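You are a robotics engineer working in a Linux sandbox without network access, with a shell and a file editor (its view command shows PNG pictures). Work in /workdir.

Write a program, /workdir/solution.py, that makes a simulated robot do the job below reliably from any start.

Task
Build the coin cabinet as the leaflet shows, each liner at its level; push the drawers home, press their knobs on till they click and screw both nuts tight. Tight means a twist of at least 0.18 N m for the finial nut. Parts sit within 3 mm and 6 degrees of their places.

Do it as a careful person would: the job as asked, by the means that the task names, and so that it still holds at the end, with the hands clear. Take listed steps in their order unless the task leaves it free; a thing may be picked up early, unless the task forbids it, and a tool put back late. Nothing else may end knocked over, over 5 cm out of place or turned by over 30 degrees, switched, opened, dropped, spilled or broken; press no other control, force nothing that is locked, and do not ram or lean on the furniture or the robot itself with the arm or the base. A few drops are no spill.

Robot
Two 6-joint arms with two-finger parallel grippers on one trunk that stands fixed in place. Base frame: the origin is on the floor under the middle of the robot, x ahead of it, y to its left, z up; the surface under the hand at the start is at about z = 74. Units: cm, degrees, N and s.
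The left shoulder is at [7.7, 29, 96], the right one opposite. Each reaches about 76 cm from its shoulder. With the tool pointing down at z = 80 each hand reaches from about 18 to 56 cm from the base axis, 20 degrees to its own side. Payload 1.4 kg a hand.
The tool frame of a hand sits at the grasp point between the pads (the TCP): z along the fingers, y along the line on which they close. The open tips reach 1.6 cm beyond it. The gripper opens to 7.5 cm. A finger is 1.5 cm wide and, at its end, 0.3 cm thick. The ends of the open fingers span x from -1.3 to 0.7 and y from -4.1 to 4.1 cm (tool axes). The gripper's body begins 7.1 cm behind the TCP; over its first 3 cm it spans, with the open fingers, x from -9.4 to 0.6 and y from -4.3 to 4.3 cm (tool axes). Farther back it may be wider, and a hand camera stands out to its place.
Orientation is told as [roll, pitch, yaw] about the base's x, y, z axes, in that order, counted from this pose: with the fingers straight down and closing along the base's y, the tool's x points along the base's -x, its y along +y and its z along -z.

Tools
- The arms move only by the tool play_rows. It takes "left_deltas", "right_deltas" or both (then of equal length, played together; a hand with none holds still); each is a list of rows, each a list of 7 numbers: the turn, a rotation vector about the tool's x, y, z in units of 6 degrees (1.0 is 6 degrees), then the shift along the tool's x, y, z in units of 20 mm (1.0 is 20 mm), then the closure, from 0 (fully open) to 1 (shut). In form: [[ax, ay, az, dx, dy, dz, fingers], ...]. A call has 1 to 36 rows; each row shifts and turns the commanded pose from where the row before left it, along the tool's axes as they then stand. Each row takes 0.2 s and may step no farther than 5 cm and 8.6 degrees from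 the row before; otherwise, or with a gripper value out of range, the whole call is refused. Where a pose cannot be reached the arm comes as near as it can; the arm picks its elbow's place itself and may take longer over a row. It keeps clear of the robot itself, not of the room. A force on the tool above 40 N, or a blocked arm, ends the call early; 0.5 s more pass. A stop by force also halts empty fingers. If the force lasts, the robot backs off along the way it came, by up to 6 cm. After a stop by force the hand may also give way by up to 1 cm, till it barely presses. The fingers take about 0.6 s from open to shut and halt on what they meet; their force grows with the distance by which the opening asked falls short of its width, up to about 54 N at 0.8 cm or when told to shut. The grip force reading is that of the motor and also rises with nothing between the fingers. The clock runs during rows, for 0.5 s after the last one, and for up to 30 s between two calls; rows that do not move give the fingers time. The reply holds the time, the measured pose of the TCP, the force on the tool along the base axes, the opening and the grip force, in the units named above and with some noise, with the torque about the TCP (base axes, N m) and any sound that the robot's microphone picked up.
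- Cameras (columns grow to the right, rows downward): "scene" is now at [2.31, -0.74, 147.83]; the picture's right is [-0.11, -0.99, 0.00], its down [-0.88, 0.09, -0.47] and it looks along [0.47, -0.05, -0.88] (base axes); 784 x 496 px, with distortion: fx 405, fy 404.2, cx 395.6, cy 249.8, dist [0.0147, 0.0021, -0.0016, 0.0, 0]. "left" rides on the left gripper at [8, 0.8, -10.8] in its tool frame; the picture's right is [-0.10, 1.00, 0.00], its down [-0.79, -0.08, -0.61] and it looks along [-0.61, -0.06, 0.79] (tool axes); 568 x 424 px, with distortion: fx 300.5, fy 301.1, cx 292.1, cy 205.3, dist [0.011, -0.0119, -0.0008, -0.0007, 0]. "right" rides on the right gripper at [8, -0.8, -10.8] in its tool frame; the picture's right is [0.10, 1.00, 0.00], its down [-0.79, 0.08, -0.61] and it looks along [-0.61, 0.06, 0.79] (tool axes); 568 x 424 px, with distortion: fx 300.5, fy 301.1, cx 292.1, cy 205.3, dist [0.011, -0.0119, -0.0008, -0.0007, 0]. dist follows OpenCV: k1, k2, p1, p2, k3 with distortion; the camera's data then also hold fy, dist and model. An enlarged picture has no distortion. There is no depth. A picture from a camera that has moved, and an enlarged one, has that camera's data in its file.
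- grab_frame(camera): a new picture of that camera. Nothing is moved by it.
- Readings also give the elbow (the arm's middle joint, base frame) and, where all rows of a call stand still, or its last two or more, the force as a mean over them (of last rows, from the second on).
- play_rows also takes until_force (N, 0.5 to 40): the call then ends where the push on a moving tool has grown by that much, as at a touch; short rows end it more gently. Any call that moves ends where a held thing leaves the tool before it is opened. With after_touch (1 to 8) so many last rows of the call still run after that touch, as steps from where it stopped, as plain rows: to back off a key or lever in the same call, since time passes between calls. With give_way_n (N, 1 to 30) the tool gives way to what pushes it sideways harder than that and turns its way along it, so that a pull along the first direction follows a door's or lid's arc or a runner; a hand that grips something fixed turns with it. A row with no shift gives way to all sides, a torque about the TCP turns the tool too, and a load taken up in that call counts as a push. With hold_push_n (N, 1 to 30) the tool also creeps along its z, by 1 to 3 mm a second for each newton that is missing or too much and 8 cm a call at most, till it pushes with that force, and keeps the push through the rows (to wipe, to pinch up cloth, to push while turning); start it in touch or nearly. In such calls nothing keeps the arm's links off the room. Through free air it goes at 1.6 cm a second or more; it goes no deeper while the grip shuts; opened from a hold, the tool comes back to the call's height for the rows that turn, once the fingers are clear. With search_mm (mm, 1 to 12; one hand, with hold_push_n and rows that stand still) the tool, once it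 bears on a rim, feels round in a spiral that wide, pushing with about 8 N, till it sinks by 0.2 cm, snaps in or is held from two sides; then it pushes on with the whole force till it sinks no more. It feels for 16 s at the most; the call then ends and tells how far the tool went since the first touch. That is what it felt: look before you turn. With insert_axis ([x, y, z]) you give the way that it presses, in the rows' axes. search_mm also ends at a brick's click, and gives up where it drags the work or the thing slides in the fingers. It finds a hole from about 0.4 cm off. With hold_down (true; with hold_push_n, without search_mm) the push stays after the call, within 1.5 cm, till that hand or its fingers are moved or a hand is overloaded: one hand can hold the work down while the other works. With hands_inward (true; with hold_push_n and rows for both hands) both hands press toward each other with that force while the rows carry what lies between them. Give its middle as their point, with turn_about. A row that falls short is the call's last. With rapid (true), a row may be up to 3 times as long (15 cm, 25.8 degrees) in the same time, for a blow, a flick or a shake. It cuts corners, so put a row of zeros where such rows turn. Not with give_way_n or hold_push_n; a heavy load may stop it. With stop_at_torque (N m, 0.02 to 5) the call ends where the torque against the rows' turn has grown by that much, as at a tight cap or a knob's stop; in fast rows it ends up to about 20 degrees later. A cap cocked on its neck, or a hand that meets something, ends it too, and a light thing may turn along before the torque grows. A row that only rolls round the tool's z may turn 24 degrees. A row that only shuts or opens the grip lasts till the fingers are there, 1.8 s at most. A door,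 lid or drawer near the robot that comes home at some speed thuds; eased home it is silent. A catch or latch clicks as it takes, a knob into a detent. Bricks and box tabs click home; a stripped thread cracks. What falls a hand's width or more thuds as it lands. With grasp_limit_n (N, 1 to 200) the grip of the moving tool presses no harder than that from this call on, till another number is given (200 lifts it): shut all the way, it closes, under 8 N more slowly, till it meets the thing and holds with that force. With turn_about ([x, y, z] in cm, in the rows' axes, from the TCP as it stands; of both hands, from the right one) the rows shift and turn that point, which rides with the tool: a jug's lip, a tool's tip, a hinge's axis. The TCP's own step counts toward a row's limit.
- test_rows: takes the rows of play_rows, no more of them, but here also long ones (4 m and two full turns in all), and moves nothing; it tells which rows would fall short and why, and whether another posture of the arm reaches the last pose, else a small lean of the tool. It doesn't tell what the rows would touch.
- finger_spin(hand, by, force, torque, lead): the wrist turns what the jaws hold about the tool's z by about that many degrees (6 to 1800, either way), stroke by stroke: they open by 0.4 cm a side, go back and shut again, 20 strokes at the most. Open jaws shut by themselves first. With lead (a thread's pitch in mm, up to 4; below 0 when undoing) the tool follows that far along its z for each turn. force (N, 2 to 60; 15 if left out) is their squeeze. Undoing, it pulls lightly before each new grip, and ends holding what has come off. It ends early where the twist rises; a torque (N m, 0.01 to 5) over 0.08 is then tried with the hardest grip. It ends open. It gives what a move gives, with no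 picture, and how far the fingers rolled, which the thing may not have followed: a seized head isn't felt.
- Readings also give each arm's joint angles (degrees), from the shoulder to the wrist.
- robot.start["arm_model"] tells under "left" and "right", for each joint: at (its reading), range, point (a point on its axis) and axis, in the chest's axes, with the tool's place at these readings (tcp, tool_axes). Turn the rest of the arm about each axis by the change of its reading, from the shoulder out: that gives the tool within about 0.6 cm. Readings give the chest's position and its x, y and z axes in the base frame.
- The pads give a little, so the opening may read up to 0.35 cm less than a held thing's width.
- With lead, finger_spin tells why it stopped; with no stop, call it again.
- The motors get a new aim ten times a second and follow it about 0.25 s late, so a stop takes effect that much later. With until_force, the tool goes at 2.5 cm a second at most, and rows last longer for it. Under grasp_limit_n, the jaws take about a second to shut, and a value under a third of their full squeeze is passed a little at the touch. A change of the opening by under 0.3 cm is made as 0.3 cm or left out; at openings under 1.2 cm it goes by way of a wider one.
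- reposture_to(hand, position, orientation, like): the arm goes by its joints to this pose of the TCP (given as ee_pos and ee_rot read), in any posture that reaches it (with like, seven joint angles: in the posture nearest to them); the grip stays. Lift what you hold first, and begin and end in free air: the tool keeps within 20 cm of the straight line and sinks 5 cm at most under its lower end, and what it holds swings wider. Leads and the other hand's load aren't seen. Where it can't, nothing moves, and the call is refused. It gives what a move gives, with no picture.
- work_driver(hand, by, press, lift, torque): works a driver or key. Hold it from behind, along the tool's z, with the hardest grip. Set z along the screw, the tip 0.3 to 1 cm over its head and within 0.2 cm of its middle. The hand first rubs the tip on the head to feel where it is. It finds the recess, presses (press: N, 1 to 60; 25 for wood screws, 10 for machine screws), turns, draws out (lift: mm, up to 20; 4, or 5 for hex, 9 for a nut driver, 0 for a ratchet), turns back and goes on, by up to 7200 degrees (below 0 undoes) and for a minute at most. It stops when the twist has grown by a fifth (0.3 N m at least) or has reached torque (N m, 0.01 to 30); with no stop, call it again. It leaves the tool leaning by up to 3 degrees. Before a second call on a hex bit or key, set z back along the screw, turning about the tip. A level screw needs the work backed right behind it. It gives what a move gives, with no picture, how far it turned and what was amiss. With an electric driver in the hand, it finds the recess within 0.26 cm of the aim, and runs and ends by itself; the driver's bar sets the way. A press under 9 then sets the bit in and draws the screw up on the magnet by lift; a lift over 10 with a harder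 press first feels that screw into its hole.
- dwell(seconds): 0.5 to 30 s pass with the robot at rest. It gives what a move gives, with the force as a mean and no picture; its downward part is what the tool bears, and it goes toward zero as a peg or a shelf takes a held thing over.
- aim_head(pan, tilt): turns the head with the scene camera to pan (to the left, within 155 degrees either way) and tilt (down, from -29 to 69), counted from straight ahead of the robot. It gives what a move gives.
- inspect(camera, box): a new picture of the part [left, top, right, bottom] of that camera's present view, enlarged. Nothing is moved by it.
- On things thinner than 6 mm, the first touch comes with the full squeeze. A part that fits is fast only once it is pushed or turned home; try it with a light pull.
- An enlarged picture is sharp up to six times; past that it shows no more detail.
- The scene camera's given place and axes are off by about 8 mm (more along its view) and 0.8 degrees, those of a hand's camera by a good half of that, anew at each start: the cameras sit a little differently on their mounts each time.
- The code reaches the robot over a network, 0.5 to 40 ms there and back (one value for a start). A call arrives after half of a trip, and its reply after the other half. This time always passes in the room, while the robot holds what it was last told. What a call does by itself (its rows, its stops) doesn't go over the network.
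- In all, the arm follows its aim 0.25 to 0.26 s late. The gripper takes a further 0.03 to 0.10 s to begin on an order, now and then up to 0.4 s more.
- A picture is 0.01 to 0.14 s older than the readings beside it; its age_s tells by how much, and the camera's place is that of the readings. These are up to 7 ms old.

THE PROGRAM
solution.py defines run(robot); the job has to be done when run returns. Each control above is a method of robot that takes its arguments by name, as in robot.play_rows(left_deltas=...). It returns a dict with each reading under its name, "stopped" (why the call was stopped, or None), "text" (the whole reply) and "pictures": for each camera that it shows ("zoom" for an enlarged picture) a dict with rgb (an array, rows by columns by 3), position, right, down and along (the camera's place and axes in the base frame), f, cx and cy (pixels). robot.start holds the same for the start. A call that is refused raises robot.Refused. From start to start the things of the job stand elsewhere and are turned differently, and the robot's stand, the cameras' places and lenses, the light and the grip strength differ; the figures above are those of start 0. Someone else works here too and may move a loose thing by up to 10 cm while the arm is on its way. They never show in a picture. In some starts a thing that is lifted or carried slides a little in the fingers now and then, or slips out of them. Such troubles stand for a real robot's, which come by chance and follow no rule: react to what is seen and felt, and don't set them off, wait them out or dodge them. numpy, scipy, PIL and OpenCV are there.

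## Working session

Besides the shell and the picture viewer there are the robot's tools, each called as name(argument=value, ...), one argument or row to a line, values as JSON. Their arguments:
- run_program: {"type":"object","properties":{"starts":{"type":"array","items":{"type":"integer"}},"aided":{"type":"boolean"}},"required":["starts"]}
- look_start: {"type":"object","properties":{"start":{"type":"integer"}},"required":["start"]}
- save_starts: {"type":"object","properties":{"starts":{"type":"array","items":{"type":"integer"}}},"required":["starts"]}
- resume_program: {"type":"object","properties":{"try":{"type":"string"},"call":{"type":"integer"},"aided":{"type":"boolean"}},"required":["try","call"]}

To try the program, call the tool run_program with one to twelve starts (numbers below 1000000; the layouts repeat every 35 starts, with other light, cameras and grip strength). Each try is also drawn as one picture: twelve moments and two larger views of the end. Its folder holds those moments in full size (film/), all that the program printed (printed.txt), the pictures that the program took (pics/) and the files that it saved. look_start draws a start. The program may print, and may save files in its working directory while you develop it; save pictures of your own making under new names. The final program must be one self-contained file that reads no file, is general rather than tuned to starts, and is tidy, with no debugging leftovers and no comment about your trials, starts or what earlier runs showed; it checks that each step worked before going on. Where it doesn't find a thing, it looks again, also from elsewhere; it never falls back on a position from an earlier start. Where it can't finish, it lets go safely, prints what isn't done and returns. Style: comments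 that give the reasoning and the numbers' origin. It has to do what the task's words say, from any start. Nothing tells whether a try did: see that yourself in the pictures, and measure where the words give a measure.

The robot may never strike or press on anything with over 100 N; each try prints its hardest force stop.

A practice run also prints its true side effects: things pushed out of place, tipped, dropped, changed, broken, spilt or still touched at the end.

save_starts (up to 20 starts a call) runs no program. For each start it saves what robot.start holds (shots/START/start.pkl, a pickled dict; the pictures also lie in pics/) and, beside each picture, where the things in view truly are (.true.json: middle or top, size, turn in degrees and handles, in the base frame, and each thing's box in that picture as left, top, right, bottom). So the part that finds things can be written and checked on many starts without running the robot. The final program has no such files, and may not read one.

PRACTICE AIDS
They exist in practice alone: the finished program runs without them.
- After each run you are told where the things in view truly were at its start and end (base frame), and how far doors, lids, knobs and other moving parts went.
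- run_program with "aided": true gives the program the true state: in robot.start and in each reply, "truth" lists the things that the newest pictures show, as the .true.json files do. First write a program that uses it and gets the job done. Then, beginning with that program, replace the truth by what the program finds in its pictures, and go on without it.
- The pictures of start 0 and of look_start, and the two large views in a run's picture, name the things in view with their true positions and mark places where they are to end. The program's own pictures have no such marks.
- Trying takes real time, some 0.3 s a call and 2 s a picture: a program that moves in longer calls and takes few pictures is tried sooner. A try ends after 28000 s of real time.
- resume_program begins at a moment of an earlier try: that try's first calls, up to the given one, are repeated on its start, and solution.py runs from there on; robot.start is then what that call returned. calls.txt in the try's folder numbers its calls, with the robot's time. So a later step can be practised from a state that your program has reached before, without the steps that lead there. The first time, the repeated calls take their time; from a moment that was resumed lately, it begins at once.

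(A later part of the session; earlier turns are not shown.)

```bash
cd /workdir; cat src/h_*
```

```text
# ---------------------------------------------------------------------------
# The bench: what lies where, kept up to date by looking
# ---------------------------------------------------------------------------
class Part(Body):
    way_out = None      # how to draw it out of a seat in which it has stuck
    doubted = False     # a close look has not shown it where it should be

    def __init__(self, kind, name=None):
        super().__init__(name or kind, SHAPES[kind])
        self.kind, self.found = kind, False

    @property
    def middle(self):
        return at(self.world, self.shape.corners.mean(0))


def tilted(kind, x, y, z, yaw, tilt):
    """The pose of a round part that rests on the level z with its middle over (x, y), its lower end swung up toward yaw."""
    heights, radii = SHAPES[kind].profile.T
    middle, R = (heights[0] + heights[-1]) / 2, rot(EY, -tilt)
    return flat_pose(x, y, z + (radii * R[2, 0] - (heights - middle) * R[2, 2]).max(), yaw) @ pose(-middle * R[:, 2], R)


def resting(shift, angle, slant=0.04):
    """The doubt in the pose of a thing that rests on something; slant is that in its height, and its tilt goes with it."""
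    return spread((shift, shift, slant), (7.5 * slant, 7.5 * slant, angle))


# The trays have places for these kinds: the tray, then x, y, z and turn on it.
SIDE_HOLDERS = ('left tray', [(10.0, y, TRAY_HEIGHT, yaw) for y in both(9) for yaw in both(90)])
HOLDERS = {'left side': SIDE_HOLDERS, 'right side': SIDE_HOLDERS, 'back': ('left tray', [(15.2, 0, TRAY_HEIGHT, 0)]),
           'drawer': ('left tray', [(x, y, TRAY_HEIGHT, 0) for x in (-15.97, -3.57) for y in both(7.5)]),
           'top': ('right tray', [(10.8, 7.2, TOP_REST, 0)]), 'board': ('right tray', [(15.25, -9.54, TRAY_HEIGHT, 0)])}
# The tilts at which the round parts come to rest: the bands of their profiles over which their weight lies.
RESTS = {'nut': (0, 90, 122, 146, 164), 'knob': (90, 135, 180)}
KNOWN, ON_TABLE = resting(0.1, 0.4), spread((0.1, 0.1, 0.005), (0.03, 0.03, 0.4))
TABLE_FRONT = -21.0     # the table's front edge, from the trays' middles
SEEN = 0.7      # the share of its visible outline that a part must show to count as being there


class Bench:
    def __init__(self, robot):
        self.robot = robot
        self.arms = self.left, self.right = Arm(robot, 'left', 1), Arm(robot, 'right', -1)
        self.left.other, self.right.other = self.right, self.left
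        self.head, self.wide, self.order = Body('head camera', T=camera_pose(robot.start['pictures']['scene'])), None, None
        self.holders, self.homes, self.between, self.views, self.false_leads = [], {}, None, [], []
        self.trays = {kind: Part(kind) for kind in ('left tray', 'right tray')}
        self.plinth, self.back, self.top, self.board = (Part(kind) for kind in ('plinth', 'back', 'top', 'board'))
        self.sides = [Part('left side'), Part('right side')]
        self.liners = {colour: Part(colour, colour + ' liner') for colour in WELL_RADII}
        self.drawers, self.knobs, self.nuts = ([Part(kind, f'{kind} {i + 1}') for i in range(n)]
                                               for kind, n in (('drawer', 4), ('knob', 4), ('nut', 2)))
        self.parts = [*self.liners.values(), self.top, self.plinth, *self.sides, self.back, *self.drawers,
                      self.board, *self.nuts, *self.knobs]
        self.fixtures = {'table': Body('table', slab((0, 120), both(100), (TABLE_Z - 10, TABLE_Z))),
                         'plate': Body('plate', slab(*PLATE)), 'mast': Body('mast', slab(*MAST))}

    def things(self, *but):
        """All that stands on the table and whose place is known."""
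        return [p for p in [*self.trays.values(), *self.parts] if all(b.found and b not in but for b in p.lineage())]

    def family(self, body):
        """The body and all that is built into it or stands on it."""
        return [body] + [p for p in self.parts if p.found and body in p.lineage()[1:]]

    def obstacles(self, *but):
        return self.things(*but) + list(self.fixtures.values())

    def level_at(self, point):
        """The height of what a thing lies on at this point: a tray or the table."""
        for tray in self.trays.values():
            if tray.found and np.all(np.abs(at(inv(tray.T), point)[:2]) < tray.shape.hi[0, :2]):
                return TABLE_Z + TRAY_HEIGHT
        return TABLE_Z

    def head_view(self, points=None):
        if points is None:
            view = self.wide = View(self.robot.grab_frame(camera='scene')['pictures']['scene'], self.head)
        else:
            view = enlarged(self.robot, 'scene', self.wide, points)
        for arm in self.arms:
            view.cover_balls(*arm.balls())
        view.cover(corners((0, -44, PLATE[2][1]), (PLATE[0][1] + 0.3, 44, PLATE[2][1])))
        return view

    def turn_head(self, pan, tilt):
        """What is known of how the head's camera sits on its mount holds for any turn of the head."""
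        before = camera_pose(self.robot.grab_frame(camera='scene')['pictures']['scene'])
        self.robot.aim_head(pan=pan, tilt=tilt)
        after = camera_pose(self.robot.grab_frame(camera='scene')['pictures']['scene'])
        self.head.T = after @ inv(before) @ self.head.T

    def overview(self):
        """The whole table, and the part within the arms' reach in twelve enlarged pieces."""
        wide = self.head_view()
        pixels = np.clip(wide.project(corners((17, -56, 75), (72, 58, 88)))[0], 0, wide.size)
        columns, rows = (np.linspace(lo, hi, n + 1) for lo, hi, n in zip(pixels.min(0), pixels.max(0), (4, 3)))
        return Overview([wide] + [self.head_view(wide.on_level(corners(lo, hi), TABLE_Z)) for lo, hi in (
            ((columns[i], rows[j]), (columns[i + 1], rows[j + 1])) for i in range(4) for j in range(3))])

    def spot(self, part, starts, overview, doubt=(0.4, 4), enough=SEEN):
        """Fit the part from each of the poses and keep the best fit, if it is good enough.

        With no overview, the last look's pictures serve.
        """
        others, family, best, before = self.things(part), self.family(part), None, part.T
        for T in starts:
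            part.T, part.cov = T, resting(*doubt)
            outline = at(T, part.shape.corners)
            if len({self.level_at(corner) for corner in outline}) > 1:
                # It may lean on a tray's edge.
                part.cov = np.maximum(part.cov, resting(0, 0, 0.3))
            views = self.views
            if overview:
                views = sorted(overview.views[1:] or overview.views, key=lambda v: -v.shows(v.project(outline)[0]).sum())
                views = overview.views[:1] if part in self.trays.values() else views[:2]
            share, count = support(fit(views, family, [part], others + family), family)
            crowded = any(np.linalg.norm(p.middle - part.middle) < 1.4 + 3 * (p.kind == part.kind == 'drawer') for p in others)
            log('   spot', part.name, part.T[:3, 3], round(yaw_of(part.T)), round(share, 2), count, crowded)  #DBG
            if share > enough and count >= 12 and not crowded and (not overview or overview.coloured(part)):
                # Each sample that finds no edge outweighs three that do.
                merit = count * (1 - 3 * (1 - share) / share)
                if best is None or merit > best[0]:
                    best = (merit, part.T)
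                    part.share = share  #DBG
        part.found = best is not None
        part.T, part.cov = best[1] if best else before, part.cov * 0.1 + KNOWN
        return part.found

    def search(self, part, overview):
        """Look for a flat or upright part: first in its holder, then anywhere."""
        near = None
        if part.kind in HOLDERS and self.trays[HOLDERS[part.kind][0]].found:
            tray, places = HOLDERS[part.kind]
            starts = [self.trays[tray].T @ flat_pose(*place) for place in places]
            # The drawers are alike and are numbered as they lie; the sides' holders are compared.
            groups = [[T] for T in starts] if part.kind == 'drawer' else [starts]
            if any(self.spot(part, group, overview, (0.15, 1.5)) for group in groups):
                return True
            near = (starts[0][:3, 3], 32)
        yaws = np.arange(0, 360 if part.kind in ('top', 'drawer') else 180, 5)
        # A liner that has been dropped may lie aslant on other things, by so many cm higher.
        for count, heights in ((4, [0]), (12, [0]), (3 * (part.kind in WELL_RADII), [0.7, 1.5, 2.5, 4])):
            starts = []
            for T, height in itertools.product(overview.guesses(part.kind, TABLE_Z + 0.4 + heights[0], yaws, count, near), heights):
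                # The guess lies right in the picture; slide it along its ray onto what it stands on.
                face = at(T, FACES[part.kind][0] * EZ)
                rise = self.level_at(at(T, part.shape.corners.mean(0))) + height - T[2, 3]
                starts.append(shifted(T, (face - overview.eye) * rise / (face - overview.eye)[2]))
            if part.kind in ('left side', 'right side', 'board'):
                starts += [T @ flat_pose(0, 0, 0, 180) for T in starts]
            if part.kind in WELL_RADII and not heights[0]:
                # A single view hardly tells the height, but a liner cannot lie inside another thing.
                balls = skin(part, part.world)
                starts = [T for T in starts if clearance(placed(balls, T[None]), balls[:, 3], [self.top] * self.top.found)[0] > -0.3]
            if self.spot(part, starts, overview, (0.5, 4, 0.8) if heights[0] else (0.4, 4)):
                return True
        return False

    def attitudes(self, kind, x, y):
        """The poses in which a nut or a knob may have come to rest with its middle over this point."""
        level = self.level_at((x, y, 0))
        holders = [self.trays['right tray'].T @ pose((*place, TRAY_HEIGHT + 0.68)) for place in KNOB_HOLDERS]
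        holders = [T for T in holders if math.hypot(T[0, 3] - x, T[1, 3] - y) < 1.6]
        if kind == 'knob' and holders:
            return holders
        return [tilted(kind, x, y, level, yaw, tilt) for tilt in RESTS[kind]
                for yaw in range(0, 360, {0: 360, 90: 15, 180: 360}.get(tilt, 30))]

    def search_brass(self, overview):
        """Explain the patches of brass by the nuts and knobs that are still missing, the likeliest first."""
        level, missing = TABLE_Z + 1.6, [p for p in self.nuts + self.knobs if not p.found]
        # The floor beyond the table's front edge, the wall and the leaflet may show any colour.
        beyond = Body('beyond', slab((-50, TABLE_FRONT), both(90), (-0.1, 0)), self.between)
        beyond.shape.solid(both(50), (-90, -63), (-0.1, 0))
        beyond.shape.solid((21, 60), both(35), (-0.1, 0))
        mask, leads = overview.brass(level, [p for p in self.things() if p not in self.trays.values()] + [beyond]), []
        while missing and len(leads) < 24:
            _, most, _, (j, i) = cv2.minMaxLoc(cv2.GaussianBlur(mask, (0, 0), 7))
            if most < 0.45:
                break
            ray = np.r_[MAP_CORNER + np.array([i, j]) * MAP_STEP, level] - overview.eye
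            point = overview.eye + ray * (self.level_at(overview.eye + ray) + 1.0 - overview.eye[2]) / ray[2]
            probes = [Body(kind, SHAPES[kind], T) for kind in sorted({p.kind for p in missing}) for T in self.attitudes(kind, *point[:2])]
            for probe in probes:
                # Knobs mostly lie or stand in a holder, and nuts mostly stand.
                odd = probe.T[2, 2] < (0.5 if probe.name == 'nut' else -0.3)
                probe.merit = overview.explain(mask, level, probe) - 0.06 * odd
                probe.merit -= 0.15 * any(np.linalg.norm(point - lead) < 1.5 for lead in self.false_leads)
            leads.append(sorted(probes, key=lambda p: -p.merit))
            log('  brass', point[:2], [(p.name, '%.2f' % p.merit, p.T[:3, 2].round(1)) for p in leads[-1][:3]])  #DBG
            mask[cv2.dilate(overview.silhouette(leads[-1][0], level, np.zeros(2), MAP_SIZE), np.ones((5, 5))) > 0] = 0
            cv2.circle(mask, (j, i), 8, 0, -1)
        for probes in sorted(leads, key=lambda probes: -probes[0].merit):
            probes = [p for p in probes if any(p.name == part.kind and not part.found for part in missing)]
            if probes and probes[0].merit > 0.58:
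                best = probes[0]
                part = next(p for p in missing if p.kind == best.name and not p.found)
                self.spot(part, [p.T for p in probes[:5] if p.name == best.name and p.merit > best.merit - 0.04], overview, (0.05, 4), 0.4)

    def calibrate(self, views, seen):
        """The parts' known sizes and levels tell the true height and tilt of the head's camera."""
        self.head.cov = spread((0.01, 0.01, 1.2), (0.8, 0.8, 0.01))
        for part in seen:
            part.cov = part.cov + spread((1.5, 1.5, 0), (0, 0, 1))
        fit(views, seen, [self.head] + seen, seen, [])
        self.head.cov = spread(0.15, 0.1)
        for part in seen:
            part.cov = KNOWN
        log('calibrated', gap(self.head.T, self.head_given) * (1, 1, 1, 57, 57, 57))  #DBG

    def find_trays(self, overview):
        """The trays, which have to be known first. The liners and the top show where the right one is."""
        kit = [*self.liners.values(), self.top]
        for part in kit:
            foot = TABLE_Z + (TOP_REST if part is self.top else TRAY_HEIGHT)
            part.T = overview.guesses(part.kind, foot, np.arange(0, 360 if part is self.top else 180, 5), 1)[0]
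            part.cov = spread((0.3, 0.3, 0.3), (0.5, 0.5, 2))
        for views in (overview.views[:1], overview.views[1:]):
            self.calibrate(views, kit)
        overview = Overview(overview.views)
        near, likely = (np.mean([p.middle for p in kit], 0), 15), self.top.T @ inv(flat_pose(*HOLDERS['top'][1][0]))
        for tray, riders in zip(reversed(self.trays.values()), ([self.top, self.board], [self.back, *self.drawers])):
            # A tray's own outline is faint, so what it usually holds is fitted with it.
            for i, part in enumerate(riders):
                places = HOLDERS[part.kind][1]
                part.T, part.parent, part.found = flat_pose(*places[i % len(places)]), tray, True
            starts = overview.guesses(tray.kind, TABLE_Z, np.arange(-5, 6), 5, near)
            self.spot(tray, [flat_pose(*likely[:2, 3], TABLE_Z, yaw_of(likely)), *starts], overview, (0.4, 1), 0.35)
            tray.cov = resting(0.4, 1)
            fit(overview.views[1:], [tray, *riders], [tray], [tray, *riders])
            for part in riders:
                part.parent, part.found = None, False
            # The left tray stands level with the right one.
            likely = tray.T @ pose((0, 56.5, 0))
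            near = (likely[:3, 3], 5)
        for tray in self.trays.values():
            self.holders.append(Body('holders', Shape(), parent=tray))
            for lo, hi in zip(tray.shape.lo[1:], tray.shape.hi[1:]):
                self.holders[-1].shape.solid(*zip(lo, hi))
        return overview

    def note_trays(self):
        """Remember where the trays belong. The wall is 34.5 cm to the right of the right one's middle;
        it gets 2.5 cm more, since the wrist is bulkier sideways than its balls."""
        self.homes = {tray: tray.T for tray in self.trays.values()}
        left, right = self.homes.values()
        self.between = nudged(left, gap(right, left) / 2)
        self.fixtures['wall'] = Body('wall', slab(both(70), (-60, -32), (0, 100)), right)

    def read_leaflet(self, overview):
        quad = sheet_corners(overview.views[0], overview.table)
        if quad is None:
            return
        right, left = overview.views[0].on_level(quad[2:], TABLE_Z)
        across = unit(left - right)
        T = pose((left + right) / 2, np.c_[np.cross(across, EZ), across, EZ] @ rot(EY, SHEET_LEAN))
        self.fixtures['leaflet'] = Body('leaflet', slab((-0.8, 8), both(SHEET[0] / 2 + 1), (0, SHEET[1] + 1)), T)
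        points = overview.eye + 80 * overview.views[0].rays(quad)
        view = self.head_view(points)
        self.order = liner_order(view, view.project(points)[0])

    def faces_front(self, part, plate, view):
        """Whether brass shows at this point of the part's front; None if that face is out of sight."""
        point, eye = at(part.world, [plate]), view.camera.world[:3, 3]
        pixel = view.project(point)[0]
        if unit(eye - point[0]) @ part.world[:3, 0] > -0.2 or hidden(point, eye, self.things(part))[0] or not view.shows(pixel)[0]:
            return None
        across = np.linspace(-7, 7, 57)
        blue = log_colour(view.sample(view.rgb, view.project(at(part.world, plate + across[:, None] * EY))[0]))[:, 1]
        # Brass is about 0.55 less blue than the mahogany on both sides of it.
        return np.median(blue[np.abs(across) > 3]) - np.median(blue[np.abs(across) < 1.9]) > 0.2

    def orient_plinth(self):
        """Turn the plinth's frame so that its brass plate is in front. Returns whether that could be seen."""
        view = self.head_view(at(self.plinth.T, corners((-7, -9, 0), (7, 9, 2))))
        for _ in range(2):
            brass = self.faces_front(self.plinth, np.array([-6.68, 0, 0.86]), view)
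            if not brass:
                self.plinth.T = self.plinth.T @ flat_pose(0, 0, 0, 180)
            if brass is not None:
                return True
        return False

    def in_sight(self, part, view):
        """Whether most of the part's upper side is in the picture, and behind no arm and no other thing."""
        lo, hi = (f(at(part.world, part.shape.corners), 0) for f in (np.min, np.max))
        points = lo + (hi - lo) * [(x, y, 1) for x in (0.2, 0.5, 0.8) for y in (0.2, 0.5, 0.8)]
        return np.mean(view.shows(view.project(points)[0]) & ~hidden(points, view.camera.world[:3, 3], self.things(part))) > 0.7

    def find_cabinet(self, overview):
        """Once something stands on the plinth it is looked for as a whole, and stays an obstacle in any case."""
        T = self.plinth.T
        grid = [flat_pose(x, y, 0, yaw) for x in range(-10, 11, 4) for y in range(-10, 11, 4) for yaw in (-20, 0, 20)]
        for starts, doubt in (([T], (0.2, 2)), ([T], (1.2, 8)), ([T @ G for G in grid], (1.5, 8))):
            seen = self.spot(self.plinth, starts, overview if len(starts) == 1 else Overview(overview.views[:1]), doubt)
            self.plinth.found = True
            if seen:
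                self.plinth.T = flat_pose(*self.plinth.T[:2, 3], TABLE_Z, yaw_of(self.plinth.T))
                return
        raise Trouble('the cabinet is not seen')

    def survey(self, overview):
        """Check that the loose parts are where they were last seen, and search for those that are not."""
        first = not all(tray.found for tray in self.trays.values())
        if first:
            self.head_given = self.head.T.copy()  #DBG
            overview = self.find_trays(overview)
        if self.order is None:
            self.read_leaflet(overview)
        for part in self.parts:
            if part is self.plinth and len(self.family(part)) > 1:
                self.find_cabinet(overview)
            elif part.found and part.parent is None and (part.doubted or self.in_sight(part, overview.views[0])):
                part.doubted = False
                if not self.spot(part, [part.T], overview, (0.2, 2), 0.55):
                    self.spot(part, [part.T], overview, (1.2, 8))
        for part in self.parts:
            if not part.found and part.kind in FACES:
                self.search(part, overview)
        if first:
            self.calibrate(overview.views[1:], self.things())
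            self.note_trays()
            overview = Overview(overview.views)
        self.search_brass(overview)

    def look(self, arms, focus, head=None, close=None, enough=0.5):
        """Measure the bodies in focus, a dict of their doubts, and the hands' poses with them.

        head and close are points round which the head's and the hands' cameras add an enlarged picture.
        Returns whether all the bodies were seen about where they were expected.
        """
        self.views = []
        for arm in arms:
            self.views += [arm.view()] + ([] if close is None else [arm.view(close)])
        if head is not None:
            self.views.append(self.head_view(head))
        return self.measure(arms, focus, enough)

    def measure(self, arms, focus, enough=0.5):
        """Lay the shapes over the last pictures one by one, then make one scene of what was matched."""
        dump(self, arms, self.views, focus)  #DBG
        things, middle = self.things(), at(arms[0].tool.T, (-3, 0, 3)) if arms else self.plinth.middle
        # The things around steady the hands' poses. What is built into something else moves with it.
        around = [p for p in things if p not in focus and not isinstance(p.shape, Turned)
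                  and all(arm in arms or arm.tool not in p.lineage() for arm in self.arms)]
        around.sort(key=lambda p: box_distance(at(inv(p.world), [middle]), *(b[None] for b in p.shape.bounds))[0, 0])
        # The nearest that show at all are taken, and those that show most in each picture.
        counts = np.array([[Trace(view, p, things, 0).count for p in around] for view in self.views])
        chosen = [*np.flatnonzero(counts.sum(0) > 10)[:6], *(k for row in counts for k in np.argsort(-row)[:2] if row[k] > 10)]
        around = [around[k] for k in dict.fromkeys(chosen)]
        seen, tools = list(focus) + around, [arm.tool for arm in arms]
        free = list(dict.fromkeys([*tools, *focus, *(p.lineage()[-1] for p in seen), self.head]))
        slopes = [arm.expect() for arm in arms]
        doubts = {body: body.cov for body in focus}
        for body, doubt in focus.items():
            body.cov = doubt
        start, tries = [b.T for b in free], []
        standing = [p for p in seen if p.lineage()[-1] not in tools]
        # A tray's outline is faint and the plinth's is often hidden, so what stands on them counts with them.
        groups = [seen] + [self.family(b) if b is self.plinth or b in self.trays.values() else [b] for b in focus]
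        # A search can take one edge of a thin part for the other, so it has to prove itself against none.
        for views, wide in ((self.views, True), (self.views, False), (self.views[::-1], True)):
            set_poses(free, start)
            traces = []
            for view in views:
                eye = view.camera.lineage()[-1]
                searches = [(standing, [eye])] + [([p for p in seen if b in p.lineage()], [
                    b] + [t for t in tools if t is not eye and t in b.lineage()]) for b in focus]
                for t in fit([view], seen, free, things, searches * wide):
                    t.commit()
                    traces.append(t)
            refine(traces, free, start, (40, 15, 6, 3, 2, 2))
            tries.append((np.array([support(traces, group)[0] for group in groups]), [b.T for b in free]))
            if tries[-1][0].min() > 0.87:
                break
        set_poses(free, max(tries, key=lambda entry: np.log(entry[0] + 0.05).sum())[1])
        traces = fit(self.views, seen, free, things, [], start)
        shares, counts = np.array([support(traces, group) for group in groups]).T
        good = shares[0] > 0.5 and np.all(shares[1:] > enough) and np.all(counts >= 12)
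        log(' look', snap(self.views, seen, things), good, [round(float(e[0].mean()), 2) for e in tries], *[f'{a.name} {gap(a.tool.T, T) * (1, 1, 1, 57, 57, 57)}' for a, T in zip(arms, start)], *[f'\n      {b.name} {gap(b.T, start[free.index(b)]) * (1, 1, 1, 57, 57, 57)} ' + ' '.join('%.2f/%d' % support([t for t in traces if t.view is v], [b]) for v in self.views) for b in focus], '|', *['%d' % (100 * support(traces, [p])[0]) for p in around])  #DBG
        for body, doubt in doubts.items():
            body.cov = doubt if not good else ON_TABLE if body is self.plinth else KNOWN
        if good:
            for arm, J in zip(arms, slopes):
                arm.learn(J)
            # What only helped keeps its height and tilt, which would otherwise wander from look to look.
            for body, T in zip(free, start):
                if body in things and body not in focus:
                    body.T = nudged(T, gap(body.T, T) * (1, 1, 0, 0, 0, 1))
        else:
            set_poses(free, start)
        return good
```

```bash
cd /workdir; cat src/i_*
```

```text
# ---------------------------------------------------------------------------
# Ways to hold each part, and the choice of arm, grip and, if need be, a place to change grip
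# ---------------------------------------------------------------------------
SPARE = 0.4         # the least gap between an opened finger and the part
PANELS = {'left side': 1.2, 'right side': 1.2, 'back': 3.0, 'board': 1.8}    # cm that clear their holders


class Grip:
    """The tool's pose in a part's frame, the width between the fingers, and how much it is disliked.

    back is how far the hand draws back along its fingers to be well clear of the part. A grip that is
    not firm will do to move a part, but not to fit it.
    """

    def __init__(self, T, width, cost, back=2.8, firm=True):
        self.T, self.width, self.cost, self.back, self.firm = T, width, cost, back, firm


def drawn_back(T, distance):
    """One tool pose or many, drawn back along the fingers."""
    return shifted(T, -np.asarray(distance)[..., None] * T[..., :3, 2])


def pinches(tips, across, tilts, width, cost=0.0, down=-EZ, firm=True):
    """Grips that close along across and reach down to one of the tips, leaning by the tilts."""
    grips = []
    for tip, tilt, y in itertools.product(tips, tilts, (across, -across)):
        z = rot(across, tilt) @ down
        # A leaning finger reaches the tip with its lower corner, 0.72 cm from its middle.
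        end = tip + 0.72 * np.clip(tilt / 30, -1, 1) * np.cross(across, z)
        T = pose(end - FINGERTIP * z, np.c_[np.cross(y, z), y, z])
        grips.append(Grip(T, width, cost + 0.3 * (tilt / 60) ** 2, firm=firm))
    return grips


def grip_table():
    leans, fine = range(-75, 76, 15), range(-60, 61, 5)
    # A side is held above its upper rail, the drawer's front above the liner.
    side = pinches([(x, 0, 9.5) for x in (-3.5, -1, 2)], EY, leans, 1.32)
    liner = pinches([(0, 0, 0.85)], EX, leans[1:-1], 0.42) + pinches([(0, 0, 0.85)], EY, leans[1:-1], 2.7, 1, firm=False)
    table = {
        'left side': side, 'right side': side,
        'back': pinches([(0, y, 9.6) for y in (-3, -1.5, 0, 1.5, 3)], EX, fine, 0.5),
        'drawer': [g for y in (-3.7, -2, 0, 2, 3.7) for g in pinches([(0.395, y, 1.15)], EX, leans[1:-1], 0.79, 0.03 * abs(y))]
        + pinches([(9.33, 0, 0.6)], EX, leans[2:-2], 0.48, 0.8)
        + pinches([(x, y, 0.6) for x in (4, 7) for y in both(5.475)], EY, leans[2:-2], 0.51, 0.8),
        'top': pinches([(-0.83, 0, 1.45)], EX, leans[1:-1], 3.86) + pinches([(-0.83, 0, 1.45)], EY, leans[1:-1], 5.92, 0.1),
        'board': pinches([(0, y, 2.3) for y in (-2.5, 0, 2.5)], EX, fine, 0.6),
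        # At the end of its reach the hand lies so flat that its camera leaves only the nut's upper part to hold.
        'nut': pinches([(0, 0, 0.35)], EY, (-45, -30, 0, 30, 45), NUT_WIDTH)
        + pinches([(-0.3, 0, 0.75)], EY, (49, 53), NUT_WIDTH, 1, firm=False)
        # One that has tumbled is taken from whichever side is up.
        + [grip for down in (rot(EY, tilt) @ -EZ for tilt in range(60, 181, 15))
           for grip in pinches([0.8 * EZ + 0.6 * down], EY, (0,), NUT_WIDTH, 1, down, False)],
        # A knob is taken from the side at which it may lie uppermost.
        # One that lies in a tight place may be taken barely below its middle or by its two ends,
        # and one that stands on its head from the side of its pin.
        'knob': pinches([(-0.62, 0, 1.25)], EY, (-15, 0, 15), 1.8, down=-EX)
        + pinches([(-0.62, 0, 1.5)], EY, (-55, -50, -45, -40, -35, -25), 1.8, down=-EX)
        + pinches([(-0.15, 0, 1.0)], EY, (-30, -15, 0, 15, 30), 1.8, 1.5, -EX, False)
        + pinches([(-0.62, 0, 0.55)] + [(-0.15, y, 0.55) for y in (-0.4, 0, 0.4)], EZ, (0,), 2.5, 2, -EX, False)
        + pinches([(-0.3, 0, 0.9)], EY, (45, 55), 1.8, 1.5, -EX, False),
        **dict.fromkeys(WELL_RADII, liner)}
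    backs = np.arange(2.8, 7, 0.5)
    for kind, grips in table.items():
        def room(grip, opening, distances):
            balls = hand_balls(opening)
            T = np.array([drawn_back(grip.T, d) for d in distances])
            return clearance(placed(balls, T), balls[:, 3], [Body(kind, SHAPES[kind])])

        # Drop the grips for which the hand would run into the part itself, or takes long to get clear of it.
        table[kind] = []
        for grip in grips:
            clear = room(grip, 0, backs) > 0.7
            if clear.any() and (kind in ('nut', 'knob') or room(grip, grip.width + 2 * SPARE, (0, 1, 2)).min() > 0.1):
                grip.back = backs[clear.argmax()]
                table[kind].append(grip)
    return table


def hooks(kind):
    """Grips that reach forward over the top edge of an upright panel, to pull it along by."""
    lo, hi = SHAPES[kind].bounds
    grips = []
    for y, tilt, lean, roll, facing in itertools.product(
            (-2.5, 0, 2.5), (15, 25, 35), (-40, -20, 0, 20, 40), both(90), (0, 180)):
        R = rot(EZ, facing) @ rot(EY, 180 - tilt) @ rot(EZ, roll) @ rot(EY, lean)
        # The pads meet the panel with their tips on one face and at its top edge on the other.
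        width = (hi[0] - lo[0]) / math.cos(math.radians(tilt)) + 1.5 * math.sin(math.radians(tilt))
        grips.append(Grip(pose((0, y, hi[2] - 0.8) - 0.8 * R[:, 2], R), width, tilt / 30 + abs(lean) / 60 + abs(y) / 8))
    return grips


def pokes():
    """Ways to touch a face that looks along -x with the shut fingers' tips, in the frame of the point touched."""
    grips = []
    for dip, heading, roll in itertools.product(range(15, 91, 15), range(-45, 46, 15), range(0, 360, 90)):
        R = rot(EZ, heading) @ rot(EY, 90 + dip) @ rot(EZ, roll)
        tips = corners((-0.8, -0.3, FINGERTIP), (0.65, 0.3, FINGERTIP)) @ R.T
        foremost = tips[tips[:, 0] > tips[:, 0].max() - 0.01].mean(0)
        # The hand's camera should be in front of the face, to see it.
        blind = R[0] @ (8, 0, -10.8) - foremost[0] > -2
        grips.append(Grip(pose(-foremost, R), 0, abs(heading) / 40 + 0.3 * (roll % 180 > 0) + 2 * blind))
    return grips


def spinners():
    """Grips for turning a nut. The grasp point lies beside the wrist's axis, so a small lean keeps the wrist
    more still. The nut lies well inside the pads, since at their straight edge it would be squeezed out."""
    return [pinches([(0, 0, 0.35)], EY, (tilt,), NUT_WIDTH)[0].T @ pose((0.35, 0, 0)) for tilt in (-8, 0, -16, 8)]


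def twins(kind):
    """The turns about its own z after which a part of this kind looks the same."""
    count = 24 if kind in ('nut', 'knob') else 2 if kind == 'back' or kind in WELL_RADII else 1
    return [flat_pose(0, 0, 0, 360 * i / count) for i in range(count)]


class Stop:
    """A pose in which a part is taken or left, the way out of it (cm, base axes), and its cost.

    twin is the turn of the part that it stands for; short, at a seat, is how far from home the part is left.
    """

    def __init__(self, T, out, cost=0.0, twin=None, short=None):
        self.T, self.out, self.cost, self.twin, self.short = T, np.asarray(out, float), cost, twin, short


def ease(arm, stops, grips, bodies=None, most=300, wary=False):
    """How well the arm can serve each stop with each grip: 0 at best, -inf if not at all.

    Without bodies only the joints are judged. With them, the most promising pairs are also checked
    for room: on the way in with the part, and on the way out with opened fingers. The other arm
    is taken to make way, unless wary.
    """
    T = np.array([s.T for s in stops])[:, None] @ np.array([g.T for g in grips])
    out = np.array([s.out for s in stops])[:, None]
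    back = np.array([g.back for g in grips])
    keys = [drawn_back(T, back * k) for k in (0, 0.5, 1)] + [shifted(T, out * k) for k in (0.3, 0.65, 1)]
    q, slack = arm.backward(np.stack(keys, 2))
    slack = np.where(np.abs(np.diff(q[:, :, [2, 1, 0, 3, 4, 5]], axis=2)).max((2, 3)) < 45, slack.min(2), -1)
    score = np.where(slack > 1.5, -3 * np.exp(-slack / 5), -np.inf) - np.array([s.cost for s in stops])[:, None]
    score -= 2.5 * arm.unlucky(q).max(2)
    score[np.outer([s.short is not None for s in stops], [not g.firm for g in grips])] = -np.inf
    # Poses that put the hand's heel or its camera into the table need no closer check.
    score[(T[..., 2, :3] @ PALM_BALLS[:, :3].T + T[..., 2, 3:] - PALM_BALLS[:, 3]).min(-1) < TABLE_Z - 0.2] = -np.inf
    if bodies is None:
        return score
    # Each grip's best stops come first.
    order = np.argsort((np.argsort(np.argsort(-score, 0), 0) - 0.1 * score).ravel())[:most]
    pairs = np.array(np.unravel_index(order[np.isfinite(score.ravel()[order])], score.shape)).T
    checked = np.full(score.shape, -np.inf)
    widths = np.array([g.width for g in grips])
    for width in set(widths[pairs[:, 1]]):
        i, j = pairs[widths[pairs[:, 1]] == width].T
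        room = arm.room(q[i, j].reshape(-1, 6), bodies, width + 2 * SPARE, wary=wary).reshape(-1, 6).min(1)
        # As a last resort a finger may brush against something.
        least = np.where([grips[k].firm for k in j], 0.05, -0.2)
        checked[i, j] = np.where(room > least, score[i, j] - 2 * np.exp(-np.maximum(room, least) / 0.25), -np.inf)
    return checked


def pick_stops(part):
    out = PANELS.get(part.kind, 2.0) * EZ if part.way_out is None else part.way_out
    return [Stop(part.world @ S, out, twin=S) for S in twins(part.kind)]


def best_grip(arms, stops, grips, bodies, wary=False):
    """The arm and the grip that serve all of the stops best."""
    score = np.array([ease(arm, stops, grips, bodies, 600, wary).sum(0) - [g.cost for g in grips] for arm in arms])
    if not np.isfinite(score.max()):
        raise Trouble('no hand reaches there')
    k, j = np.unravel_index(score.argmax(), score.shape)
    log('GRIP', arms[k].name, score.max(), grips[j].T[:3, 3], 'z', grips[j].T[:3, 2], 'x', grips[j].T[:3, 0])  #DBG
    return arms[k], grips[j]


class Move:
    """One carry: the arm, the grip, and the stops at its two ends."""

    def __init__(self, arm, grip, start, end, score):
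        self.arm, self.grip, self.start, self.end, self.score = arm, grip, start, end, score


def best_move(arms, grips, starts, ends, bodies, spots):
    """The best carry from one of the starts to one of the ends, or the first of two by way of a spot.

    The bodies are in the way; spots() lists free places on the table.
    """
    dislike = np.array([g.cost for g in grips])
    take = {arm: ease(arm, starts, grips, bodies) - dislike for arm in arms}
    leave = {arm: ease(arm, ends, grips, bodies) for arm in arms}
    moves = []
    for arm in arms:
        total = take[arm].max(0) + leave[arm].max(0)
        j = total.argmax()
        moves.append(Move(arm, grips[j], starts[take[arm][:, j].argmax()], ends[leave[arm][:, j].argmax()], total[j]))
    # A change of grip costs about as much as a joint right at its limit.
    detour = 3.0
    if max(m.score for m in moves) < -detour - 1 and (places := spots()):
        def totals(stops, obstacles):
            """Per stop the score of the best pair of carries, and the arm and grip of the first."""
            first, second = np.full((2, len(stops), len(arms), len(grips)), -np.inf)
            for k, arm in enumerate(arms):
                before, after = take[arm].max(0), leave[arm].max(0) - dislike
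                used = np.flatnonzero(np.isfinite(np.maximum(before, after)))
                if len(used):
                    there = ease(arm, stops, [grips[j] for j in used], obstacles, 500)
                    first[:, k, used], second[:, k, used] = before[used] + there, after[used] + there
            first, second = first.reshape(len(stops), -1), second.reshape(len(stops), -1)
            return first.max(1) + second.max(1) - detour, first.argmax(1)

        rough = totals(places, None)[0]
        ranked = [places[i] for i in np.argsort(-rough) if np.isfinite(rough[i])]
        for batch in [ranked[:24]] + [ranked[24 + k::max(8, len(ranked) // 24)] for k in range(8)]:
            if batch:
                total, first = totals(batch, bodies)
                i = total.argmax()
                k, j = divmod(first[i], len(grips))
                moves.append(Move(arms[k], grips[j], starts[take[arms[k]][:, j].argmax()], batch[i], total[i]))
                if total[i] > -detour - 2.5:
                    break
    move = max(moves, key=lambda m: m.score)
    return move if np.isfinite(move.score) else None
```

```bash
cd /workdir; sed -n 1,290p src/j_*
```

```text
# ---------------------------------------------------------------------------
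# Handling: taking a part, carrying it, feeding it into its seat and letting go
# ---------------------------------------------------------------------------
PARK = np.array([10.0, -30, 95, 80, 0, 0])     # the hand is high, close in and out of the head's view
NUDGED = spread((0.15, 0.15, 0.005), (0.03, 0.03, 0.7))      # the doubt in a thing that may have been touched
# The pads fix a held part's place across the fingers; it may slide and swivel between them.
IN_HAND, SLID = spread((0.25, 0.08, 0.25), (0.7, 2.5, 0.7)), spread((0.9, 0.1, 0.9), (1, 10, 1))


class Seat:
    """Where a part goes, and how.

    where() gives its pose from what was last seen of the hosts, a dict of their doubts. It comes in
    against out, a direction in that pose's frame, and meets something that has to fit at each
    of the gates (cm from home). It is let go at one of the shorts (cm from home), after it has
    been lowered by sink. Until just before the first gate it keeps aside by a vector.
    """

    def __init__(self, where, hosts=None, gates=(), out=EZ, shorts=(0,), air=1.0, sink=0.0, aside=(0, 0, 0)):
        self.where, self.hosts, self.gates, self.out, self.shorts = where, hosts or {}, gates, out, shorts
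        self.first, self.sink, self.aside = max(gates, default=0), sink, np.array(aside)
        self.hover = max(self.first, 0.3) + air

    def pose(self, depth, twin):
        return self.where() @ pose(depth * self.out + np.interp(depth - self.first, (0.45, 1.1), (0, 1)) * self.aside) @ twin

    def depth(self, part):
        return at(inv(self.where()), part.world[:3, 3]) @ self.out

    def outward(self):
        return self.where()[:3, :3] @ self.out

    def stops(self, kind):
        return [Stop(self.pose(short, S), self.outward() * (self.hover - short), 0.15 * short, S, short)
                for S in twins(kind) for short in self.shorts]

    def rest(self, depth, twin=np.eye(4)):
        """The pose in which a part that is let go at this depth comes to rest."""
        return shifted(self.pose(depth, twin), -self.sink * EZ)

    def off(self, part, short=0):
        """How far the worst corner of the part lies from its place; for a round part, the worst end."""
        points = part.shape.corners * ((0, 0, 1) if isinstance(part.shape, Turned) else 1)
        places = [at(self.rest(short, S), points) for S in twins(part.kind)]
        return np.linalg.norm(places - at(part.world, points), axis=2).max(1).min()

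    def takes(self, part):
        """Whether the part was seen in its place. If so, its height and tilt are the seat's from now on."""
        depth = np.clip(self.depth(part), 0, max(self.shorts) and max(self.shorts) + 0.5)
        if self.off(part, depth) > (0.6 if self.gates else 1.5):
            return False
        T = min((self.rest(depth, S) for S in twins(part.kind)), key=lambda T: apart(T, part.world)[1])
        part.move_to(nudged(T, gap(part.world, T) * (1, 1, 0, 0, 0, 1)))
        return True


class Hands(Bench):
    def __init__(self, robot):
        super().__init__(robot)
        self.grips = grip_table()

    def clicked(self):
        """Whether a knob has been heard to snap in during the present step."""
        return any('snap' in arm.heard for arm in self.arms)

    def travel(self, arm, goal, must=True):
        """Go to the posture through free air. Returns whether there was a way."""
        cargo = upright = None
        if arm.held:
            cargo = np.vstack([skin(p, arm.tool.T) for p in self.parts if arm.tool in p.lineage()])
            upright = arm.held.T[:3, 2] if arm.held.kind == 'drawer' else None
        way = arm.route(goal, self.obstacles(arm.tool), arm.opening, cargo, upright)
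        if way is None and must:
            raise Trouble(f'the {arm.name} arm has no free way')
        if way is None:
            return False
        arm.follow(way[1:], 12 if arm.held else 18)
        log('travel', arm.name, len(way) - 1, 'legs to', arm.tool.T[:3, 3], goal.round(), 'lag', arm.aim - arm.q)  #DBG
        return True

    def park(self, arm):
        goal = PARK * (arm.side, 1, 1, 1, 1, 1)
        if np.abs(arm.q - goal).max() > 4:
            self.travel(arm, goal)

    def get_bearings(self, arm, tray):
        """The readings are some degrees off; views of the tray from well above it show by how much."""
        for yaws, lean in (((0, 20, 40), 10), ((-50, -35, -20, 50, 70), -10)):
            q, slack = arm.backward(np.array([pose((min(tray.T[0, 3] - 6, 38), np.clip(tray.T[1, 3], -34, 34), 97),
                                                   rot(EZ, arm.side * yaw) @ rot(EY, 180 + lean)) for yaw in yaws]))
            self.travel(arm, q[(np.minimum(slack, 5) - 0.01 * np.arange(len(q)) - 5 * arm.unlucky(q)).argmax()])
            if not self.look([arm], {}):
                raise Trouble(f'the {arm.name} hand does not recognise its tray')
        log('errors', arm.errors[:6] * (1, 1, 1, 57, 57, 57), arm.errors[6:])  #DBG

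    def best_opening(self, arm, part, T, grip):
        """The opening that leaves the fingers most room as they come to the pose T or leave it."""
        q, width = arm.reach([drawn_back(T, d) for d in spaced(0, grip.back, 1)]), grip.width
        bodies = self.obstacles(part) if isinstance(part.shape, Turned) else self.obstacles()
        spares = np.minimum([SPARE, 0.55, 0.7, 0.9], (FULL_OPENING - width) / 2)
        room = [min(arm.room(q, bodies, width + 2 * s, wary=False).min(), s) + 0.1 * s for s in spares]
        return width + 2 * spares[np.argmax(room)]

    def see_loose(self, arm, part):
        """Measure a part that lies before the hand."""
        around = at(part.world, corners(part.shape.bounds[0] - 1, part.shape.bounds[1] + 1))
        aslant = part.kind in WELL_RADII and part.world[2, 2] < math.cos(math.radians(2))
        focus = {part: resting(0.3, 2.5, 0.4 if aslant else 0.06)}
        if not (isinstance(part.shape, Turned) and part.parent is None):
            seen = self.look([arm], focus, around, around if isinstance(part.shape, Turned) else None)
            part.doubted = not seen
        # Half of a small round outline finds some edge in any attitude, so a fit that is less than good has to beat the others.
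        elif not (seen := self.look([arm], focus, around, around, 0.78)):
            point, R = part.middle, part.T[:3, :3]
            self.measure([arm], {})
            if not self.spot(part, [part.T, *self.attitudes(part.kind, *point[:2])], None, (0.4, 8), 0.58):
                self.false_leads.append(point)
            elif part.T[:3, 2] @ R[:, 2] > math.cos(math.radians(15)):
                part.T, seen = pose(part.T[:3, 3], shortest_turn(R[:, 2], part.T[:3, 2]) @ R), True
        if not seen:
            raise Trouble(f'the {part.name} is not where or as it was')

    def close_on(self, arm, part, grip, hold, force=200):
        """Bring the fingers round the part, by sight, and shut them. hold() is the hand's pose for that."""
        def short(distance):
            return drawn_back(hold(), distance)

        opening = self.best_opening(arm, part, hold(), grip)
        arm.open_to(opening)
        self.travel(arm, arm.reach(short(grip.back)))
        for _ in range(3):
            self.see_loose(arm, part)
            far = arm.miss(short(grip.back), TIPS) > 0.8
            arm.settle(short(grip.back), within=0.2, tries=2)
            if not far:
                break
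        arm.slide(short(0.4))
        arm.settle(hold(), within=0.1, tries=4)
        log(' at grip, miss', gap(arm.tool.T, hold()) * (1, 1, 1, 57, 57, 57), 'opening %.2f' % opening)  #DBG
        self.pinch(arm, part, grip, force)

    def pinch(self, arm, part, grip, force):
        opening = arm.opening
        arm.open_to(0, grasp_limit_n=force)
        log(' closed', arm.opening)  #DBG
        if not max(grip.width - (0.4 if force == 200 else 1), grip.width / 3) < arm.opening < grip.width + 0.3:
            arm.open_to(opening)
            arm.slide(drawn_back(arm.tool.T, grip.back))
            raise Trouble(f'the fingers missed the {part.name}')

    def take(self, part, move):
        arm, grip, stop = move.arm, move.grip, move.start
        part.T = part.T @ stop.twin
        log('TAKE', part.name, arm.name, 'score %.1f' % move.score, 'tcp', grip.T[:3, 3], 'z', grip.T[:3, 2], 'x', grip.T[:3, 0], 'to', move.end.T[:3, 3], round(yaw_of(move.end.T)))  #DBG
        self.park(arm.other)
        self.close_on(arm, part, grip, lambda: part.world @ grip.T)
        part.attach(arm.tool)
        arm.held, arm.grip, part.way_out = part, grip, None
        # The pads have squared the part up; only its place along them and its swivel stay as they were.
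        off = part.T @ grip.T
        part.T = pose(off[:3, 3] * (1, 0, 1), rot(EY, math.degrees(rotvec(off)[1]))) @ inv(grip.T)
        arm.slide(shifted(arm.tool.T, stop.out + 0.3 * EZ), 4)
        self.check_grip(arm)

    def play_both(self, aims):
        """Run both arms through as many aims. Returns why they were stopped, if they were."""
        for i in range(0, len(aims[0]), 36):
            rows = {arm.name + '_deltas': arm.rows(own[i:i + 36]) for arm, own in zip(self.arms, aims)}
            if stopped := self.left.heed(self.robot.play_rows(**rows)):
                self.right.aim = self.right.q
                return stopped
        return None

    def carry_plinth(self, goal, height):
        """Lift the plinth by both rods, since it would swing round one, and set it down at the goal.

        The hands hold the rods at the height and keep their bearing; the rods roll between the pads.
        """
        plinth, lift = self.plinth, 3.5 * EZ
        midway = nudged(plinth.T, gap(goal, plinth.T) / 2)
        holds = []
        for arm in self.arms:
            rod = (0, arm.side * math.copysign(ROD_Y, midway[1, 1]), height)
            # The hands come from their own sides, so that the arms keep apart when the rods stand in a row.
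            grips = [Grip(pose(R=rot(EZ, -arm.side * heading) @ rot(EY, 90 + dip)), 0.5, max(0, 60 - heading) / 15, 3.3)
                     for heading in range(20, 81, 10) for dip in (15, 30, 45)]
            stops = [Stop(pose(at(T, rod)), lift) for T in (plinth.T, midway, goal)]
            grip = best_grip([arm], stops, grips, self.obstacles(plinth))[1]
            holds.append(lambda T, rod=rod, grip=grip: pose(at(T, rod)) @ grip.T)
            self.close_on(arm, plinth, grip, lambda: holds[-1](plinth.T))
        lags = np.zeros((2, 3))
        for way in ([plinth.T, shifted(plinth.T, lift), shifted(goal, lift)], [shifted(goal, lift), shifted(goal, -0.5 * EZ)]):
            way = [T for A, B in zip(way, way[1:]) for T in line(A, B, 0.9)]
            stopped = self.play_both([arm.reach([shifted(hold(T), lag * min(1, (i + 1) / 3)) for i, T in enumerate(way)])
                                      for arm, hold, lag in zip(self.arms, holds, lags)])
            if stopped:
                break
            # The load pulls the hands off their aims; that is made up for on the way down.
            lags[:, :2] = np.mean([(hold(way[-1]) - arm.tool.T)[:2, 3] for arm, hold in zip(self.arms, holds)], 0)
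        log(' carried', *[gap(a.tool.T, h(goal)) * (1, 1, 1, 57, 57, 57) for a, h in zip(self.arms, holds)], [a.opening for a in self.arms])  #DBG
        # Where the hands have got to tells where the plinth is, also if they were stopped on the way.
        left, right = (arm.tool.T[:3, 3] for arm in self.arms)
        along = (left - right) * np.sign(midway[1, 1])
        plinth.T = flat_pose(*(left + right)[:2] / 2, TABLE_Z, math.degrees(math.atan2(-along[0], along[1])))
        for arm in self.arms:
            if stopped:
                arm.slide(shifted(arm.tool.T, (TABLE_Z + height - arm.tool.T[2, 3]) * EZ), 3)
            arm.relax()
        for arm in self.arms:
            arm.open_to(3)
            arm.slide(drawn_back(arm.tool.T, 4))
        if not self.look(self.arms, {plinth: 9 * NUDGED}, at(plinth.T, plinth.shape.corners)):
            raise Trouble('the plinth is not seen where it was set down')

    def check_grip(self, arm):
        if not arm.holds():
            part, arm.held = arm.held, None
            part.attach(None)
            part.found = False
            raise Trouble(f'the {part.name} has slipped out of the {arm.name} hand')

    def spots(self, part, barred=()):
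        """Free, level places between and on the trays where the part can wait, clear of the barred bodies."""
        frame, stops, lo, hi = self.between, [], *part.shape.bounds
        for x, y in itertools.product(np.arange(-16, 17, 4), np.arange(-56, 41, 4)):
            point = at(frame, (x, y, 0))
            level = self.level_at(point)
            for yaw, tilt in itertools.product(range(0, 360, 30), {'knob': [90], 'nut': [0, 90, 122]}.get(part.kind, [0])):
                T = tilted(part.kind, *point[:2], level, yaw, tilt) if tilt else \
                    flat_pose(*point[:2], level, yaw) @ pose(-(lo + hi) / 2 * (1, 1, 0))
                outline = at(T, corners(lo - 0.7, hi + 0.7))
                if all(self.level_at(c) == level for c in outline[::2]) and at(inv(frame), outline)[:, 0].min() > TABLE_FRONT + 0.5:
                    stops.append(Stop(T, 1.5 * EZ, 0.01 * abs(y) + tilt / 200 * (part.kind == 'nut'), np.eye(4)))
        balls = skin(part, part.world)
        others = [b for b in self.obstacles(part) if b not in (self.fixtures['table'], *self.trays.values())]
        centres = placed(balls, np.array([s.T for s in stops]))
        room = clearance(centres, balls[:, 3], others + self.holders + list(barred))
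        # Open places are tried first, since the hand needs far more room than the part.
        for stop, space in zip(stops, clearance(centres.mean(1, keepdims=True), np.zeros(1), others, 12.0)):
            stop.cost += 0.05 * (12 - space)
        return [s for s, r in zip(stops, room) if r > 1.0]

    def set_aside(self, part, spots):
        move = self.plan(part, spots, list) if spots else None
        if move is None:
            raise Trouble(f'there is no place to set the {part.name} aside')
        self.take(part, move)
        self.set_down(move.arm, move.end)

    def best_stop(self, arm, stops):
        """The stop that the arm serves best with the grip that it has, or None."""
        score = ease(arm, stops, [Grip(inv(arm.held.T), arm.grip.width, 0, arm.grip.back)], self.obstacles(arm.tool))[:, 0]
        return stops[score.argmax()] if np.isfinite(score.max()) else None

    def plan(self, part, ends, spots):
        return best_move(self.arms, self.grips[part.kind], pick_stops(part), ends, self.obstacles(part), spots)

    def set_down(self, arm, spot):
        self.put(arm, Seat(lambda: spot.T, out=spot.T[2, :3]), Stop(spot.T, spot.out, twin=spot.twin, short=0), None)

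    def fetch(self, part, seat):
        """Get the part into a hand that can take it to the seat. Returns that arm and its stop there."""
        for _ in range(4):
            arm, spot = next((a for a in self.arms if a.held is part), None), None
            ends = seat.stops(part.kind)
            if arm is None:
                move = self.plan(part, ends, lambda: self.spots(part))
                if move is None and isinstance(part.shape, Turned):
                    # One that has tumbled may need more carries to get the right way up.
                    move = self.plan(part, self.spots(part), list)
                if move is None:
                    raise Trouble(f'no hand can bring the {part.name} to its place')
                self.take(part, move)
                arm, spot = move.arm, None if move.end in ends else move.end
            if spot is None:
                end = self.best_stop(arm, seat.stops(part.kind))
                if end is not None:
                    return arm, end
                spot = self.best_stop(arm, self.spots(part))
                if spot is None:
                    raise Trouble(f'there is no place to change the grip on the {part.name}')
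            self.set_down(arm, spot)
        raise Trouble(f'no grip on the {part.name} suits its place')

    def watch(self, arm, point, subjects=(), postures=(), distances=(7, 11, 16), outward=EZ):
        """Bring the free hand's camera to where it sees the point from another side than the head does.

        The subjects should show round the point, from its outward side, and the other arm needs room at each of its postures.
        """
        turns = [rot(EZ, azimuth) @ rot(EY, 90 + dip) @ rot(EZ, roll)
```

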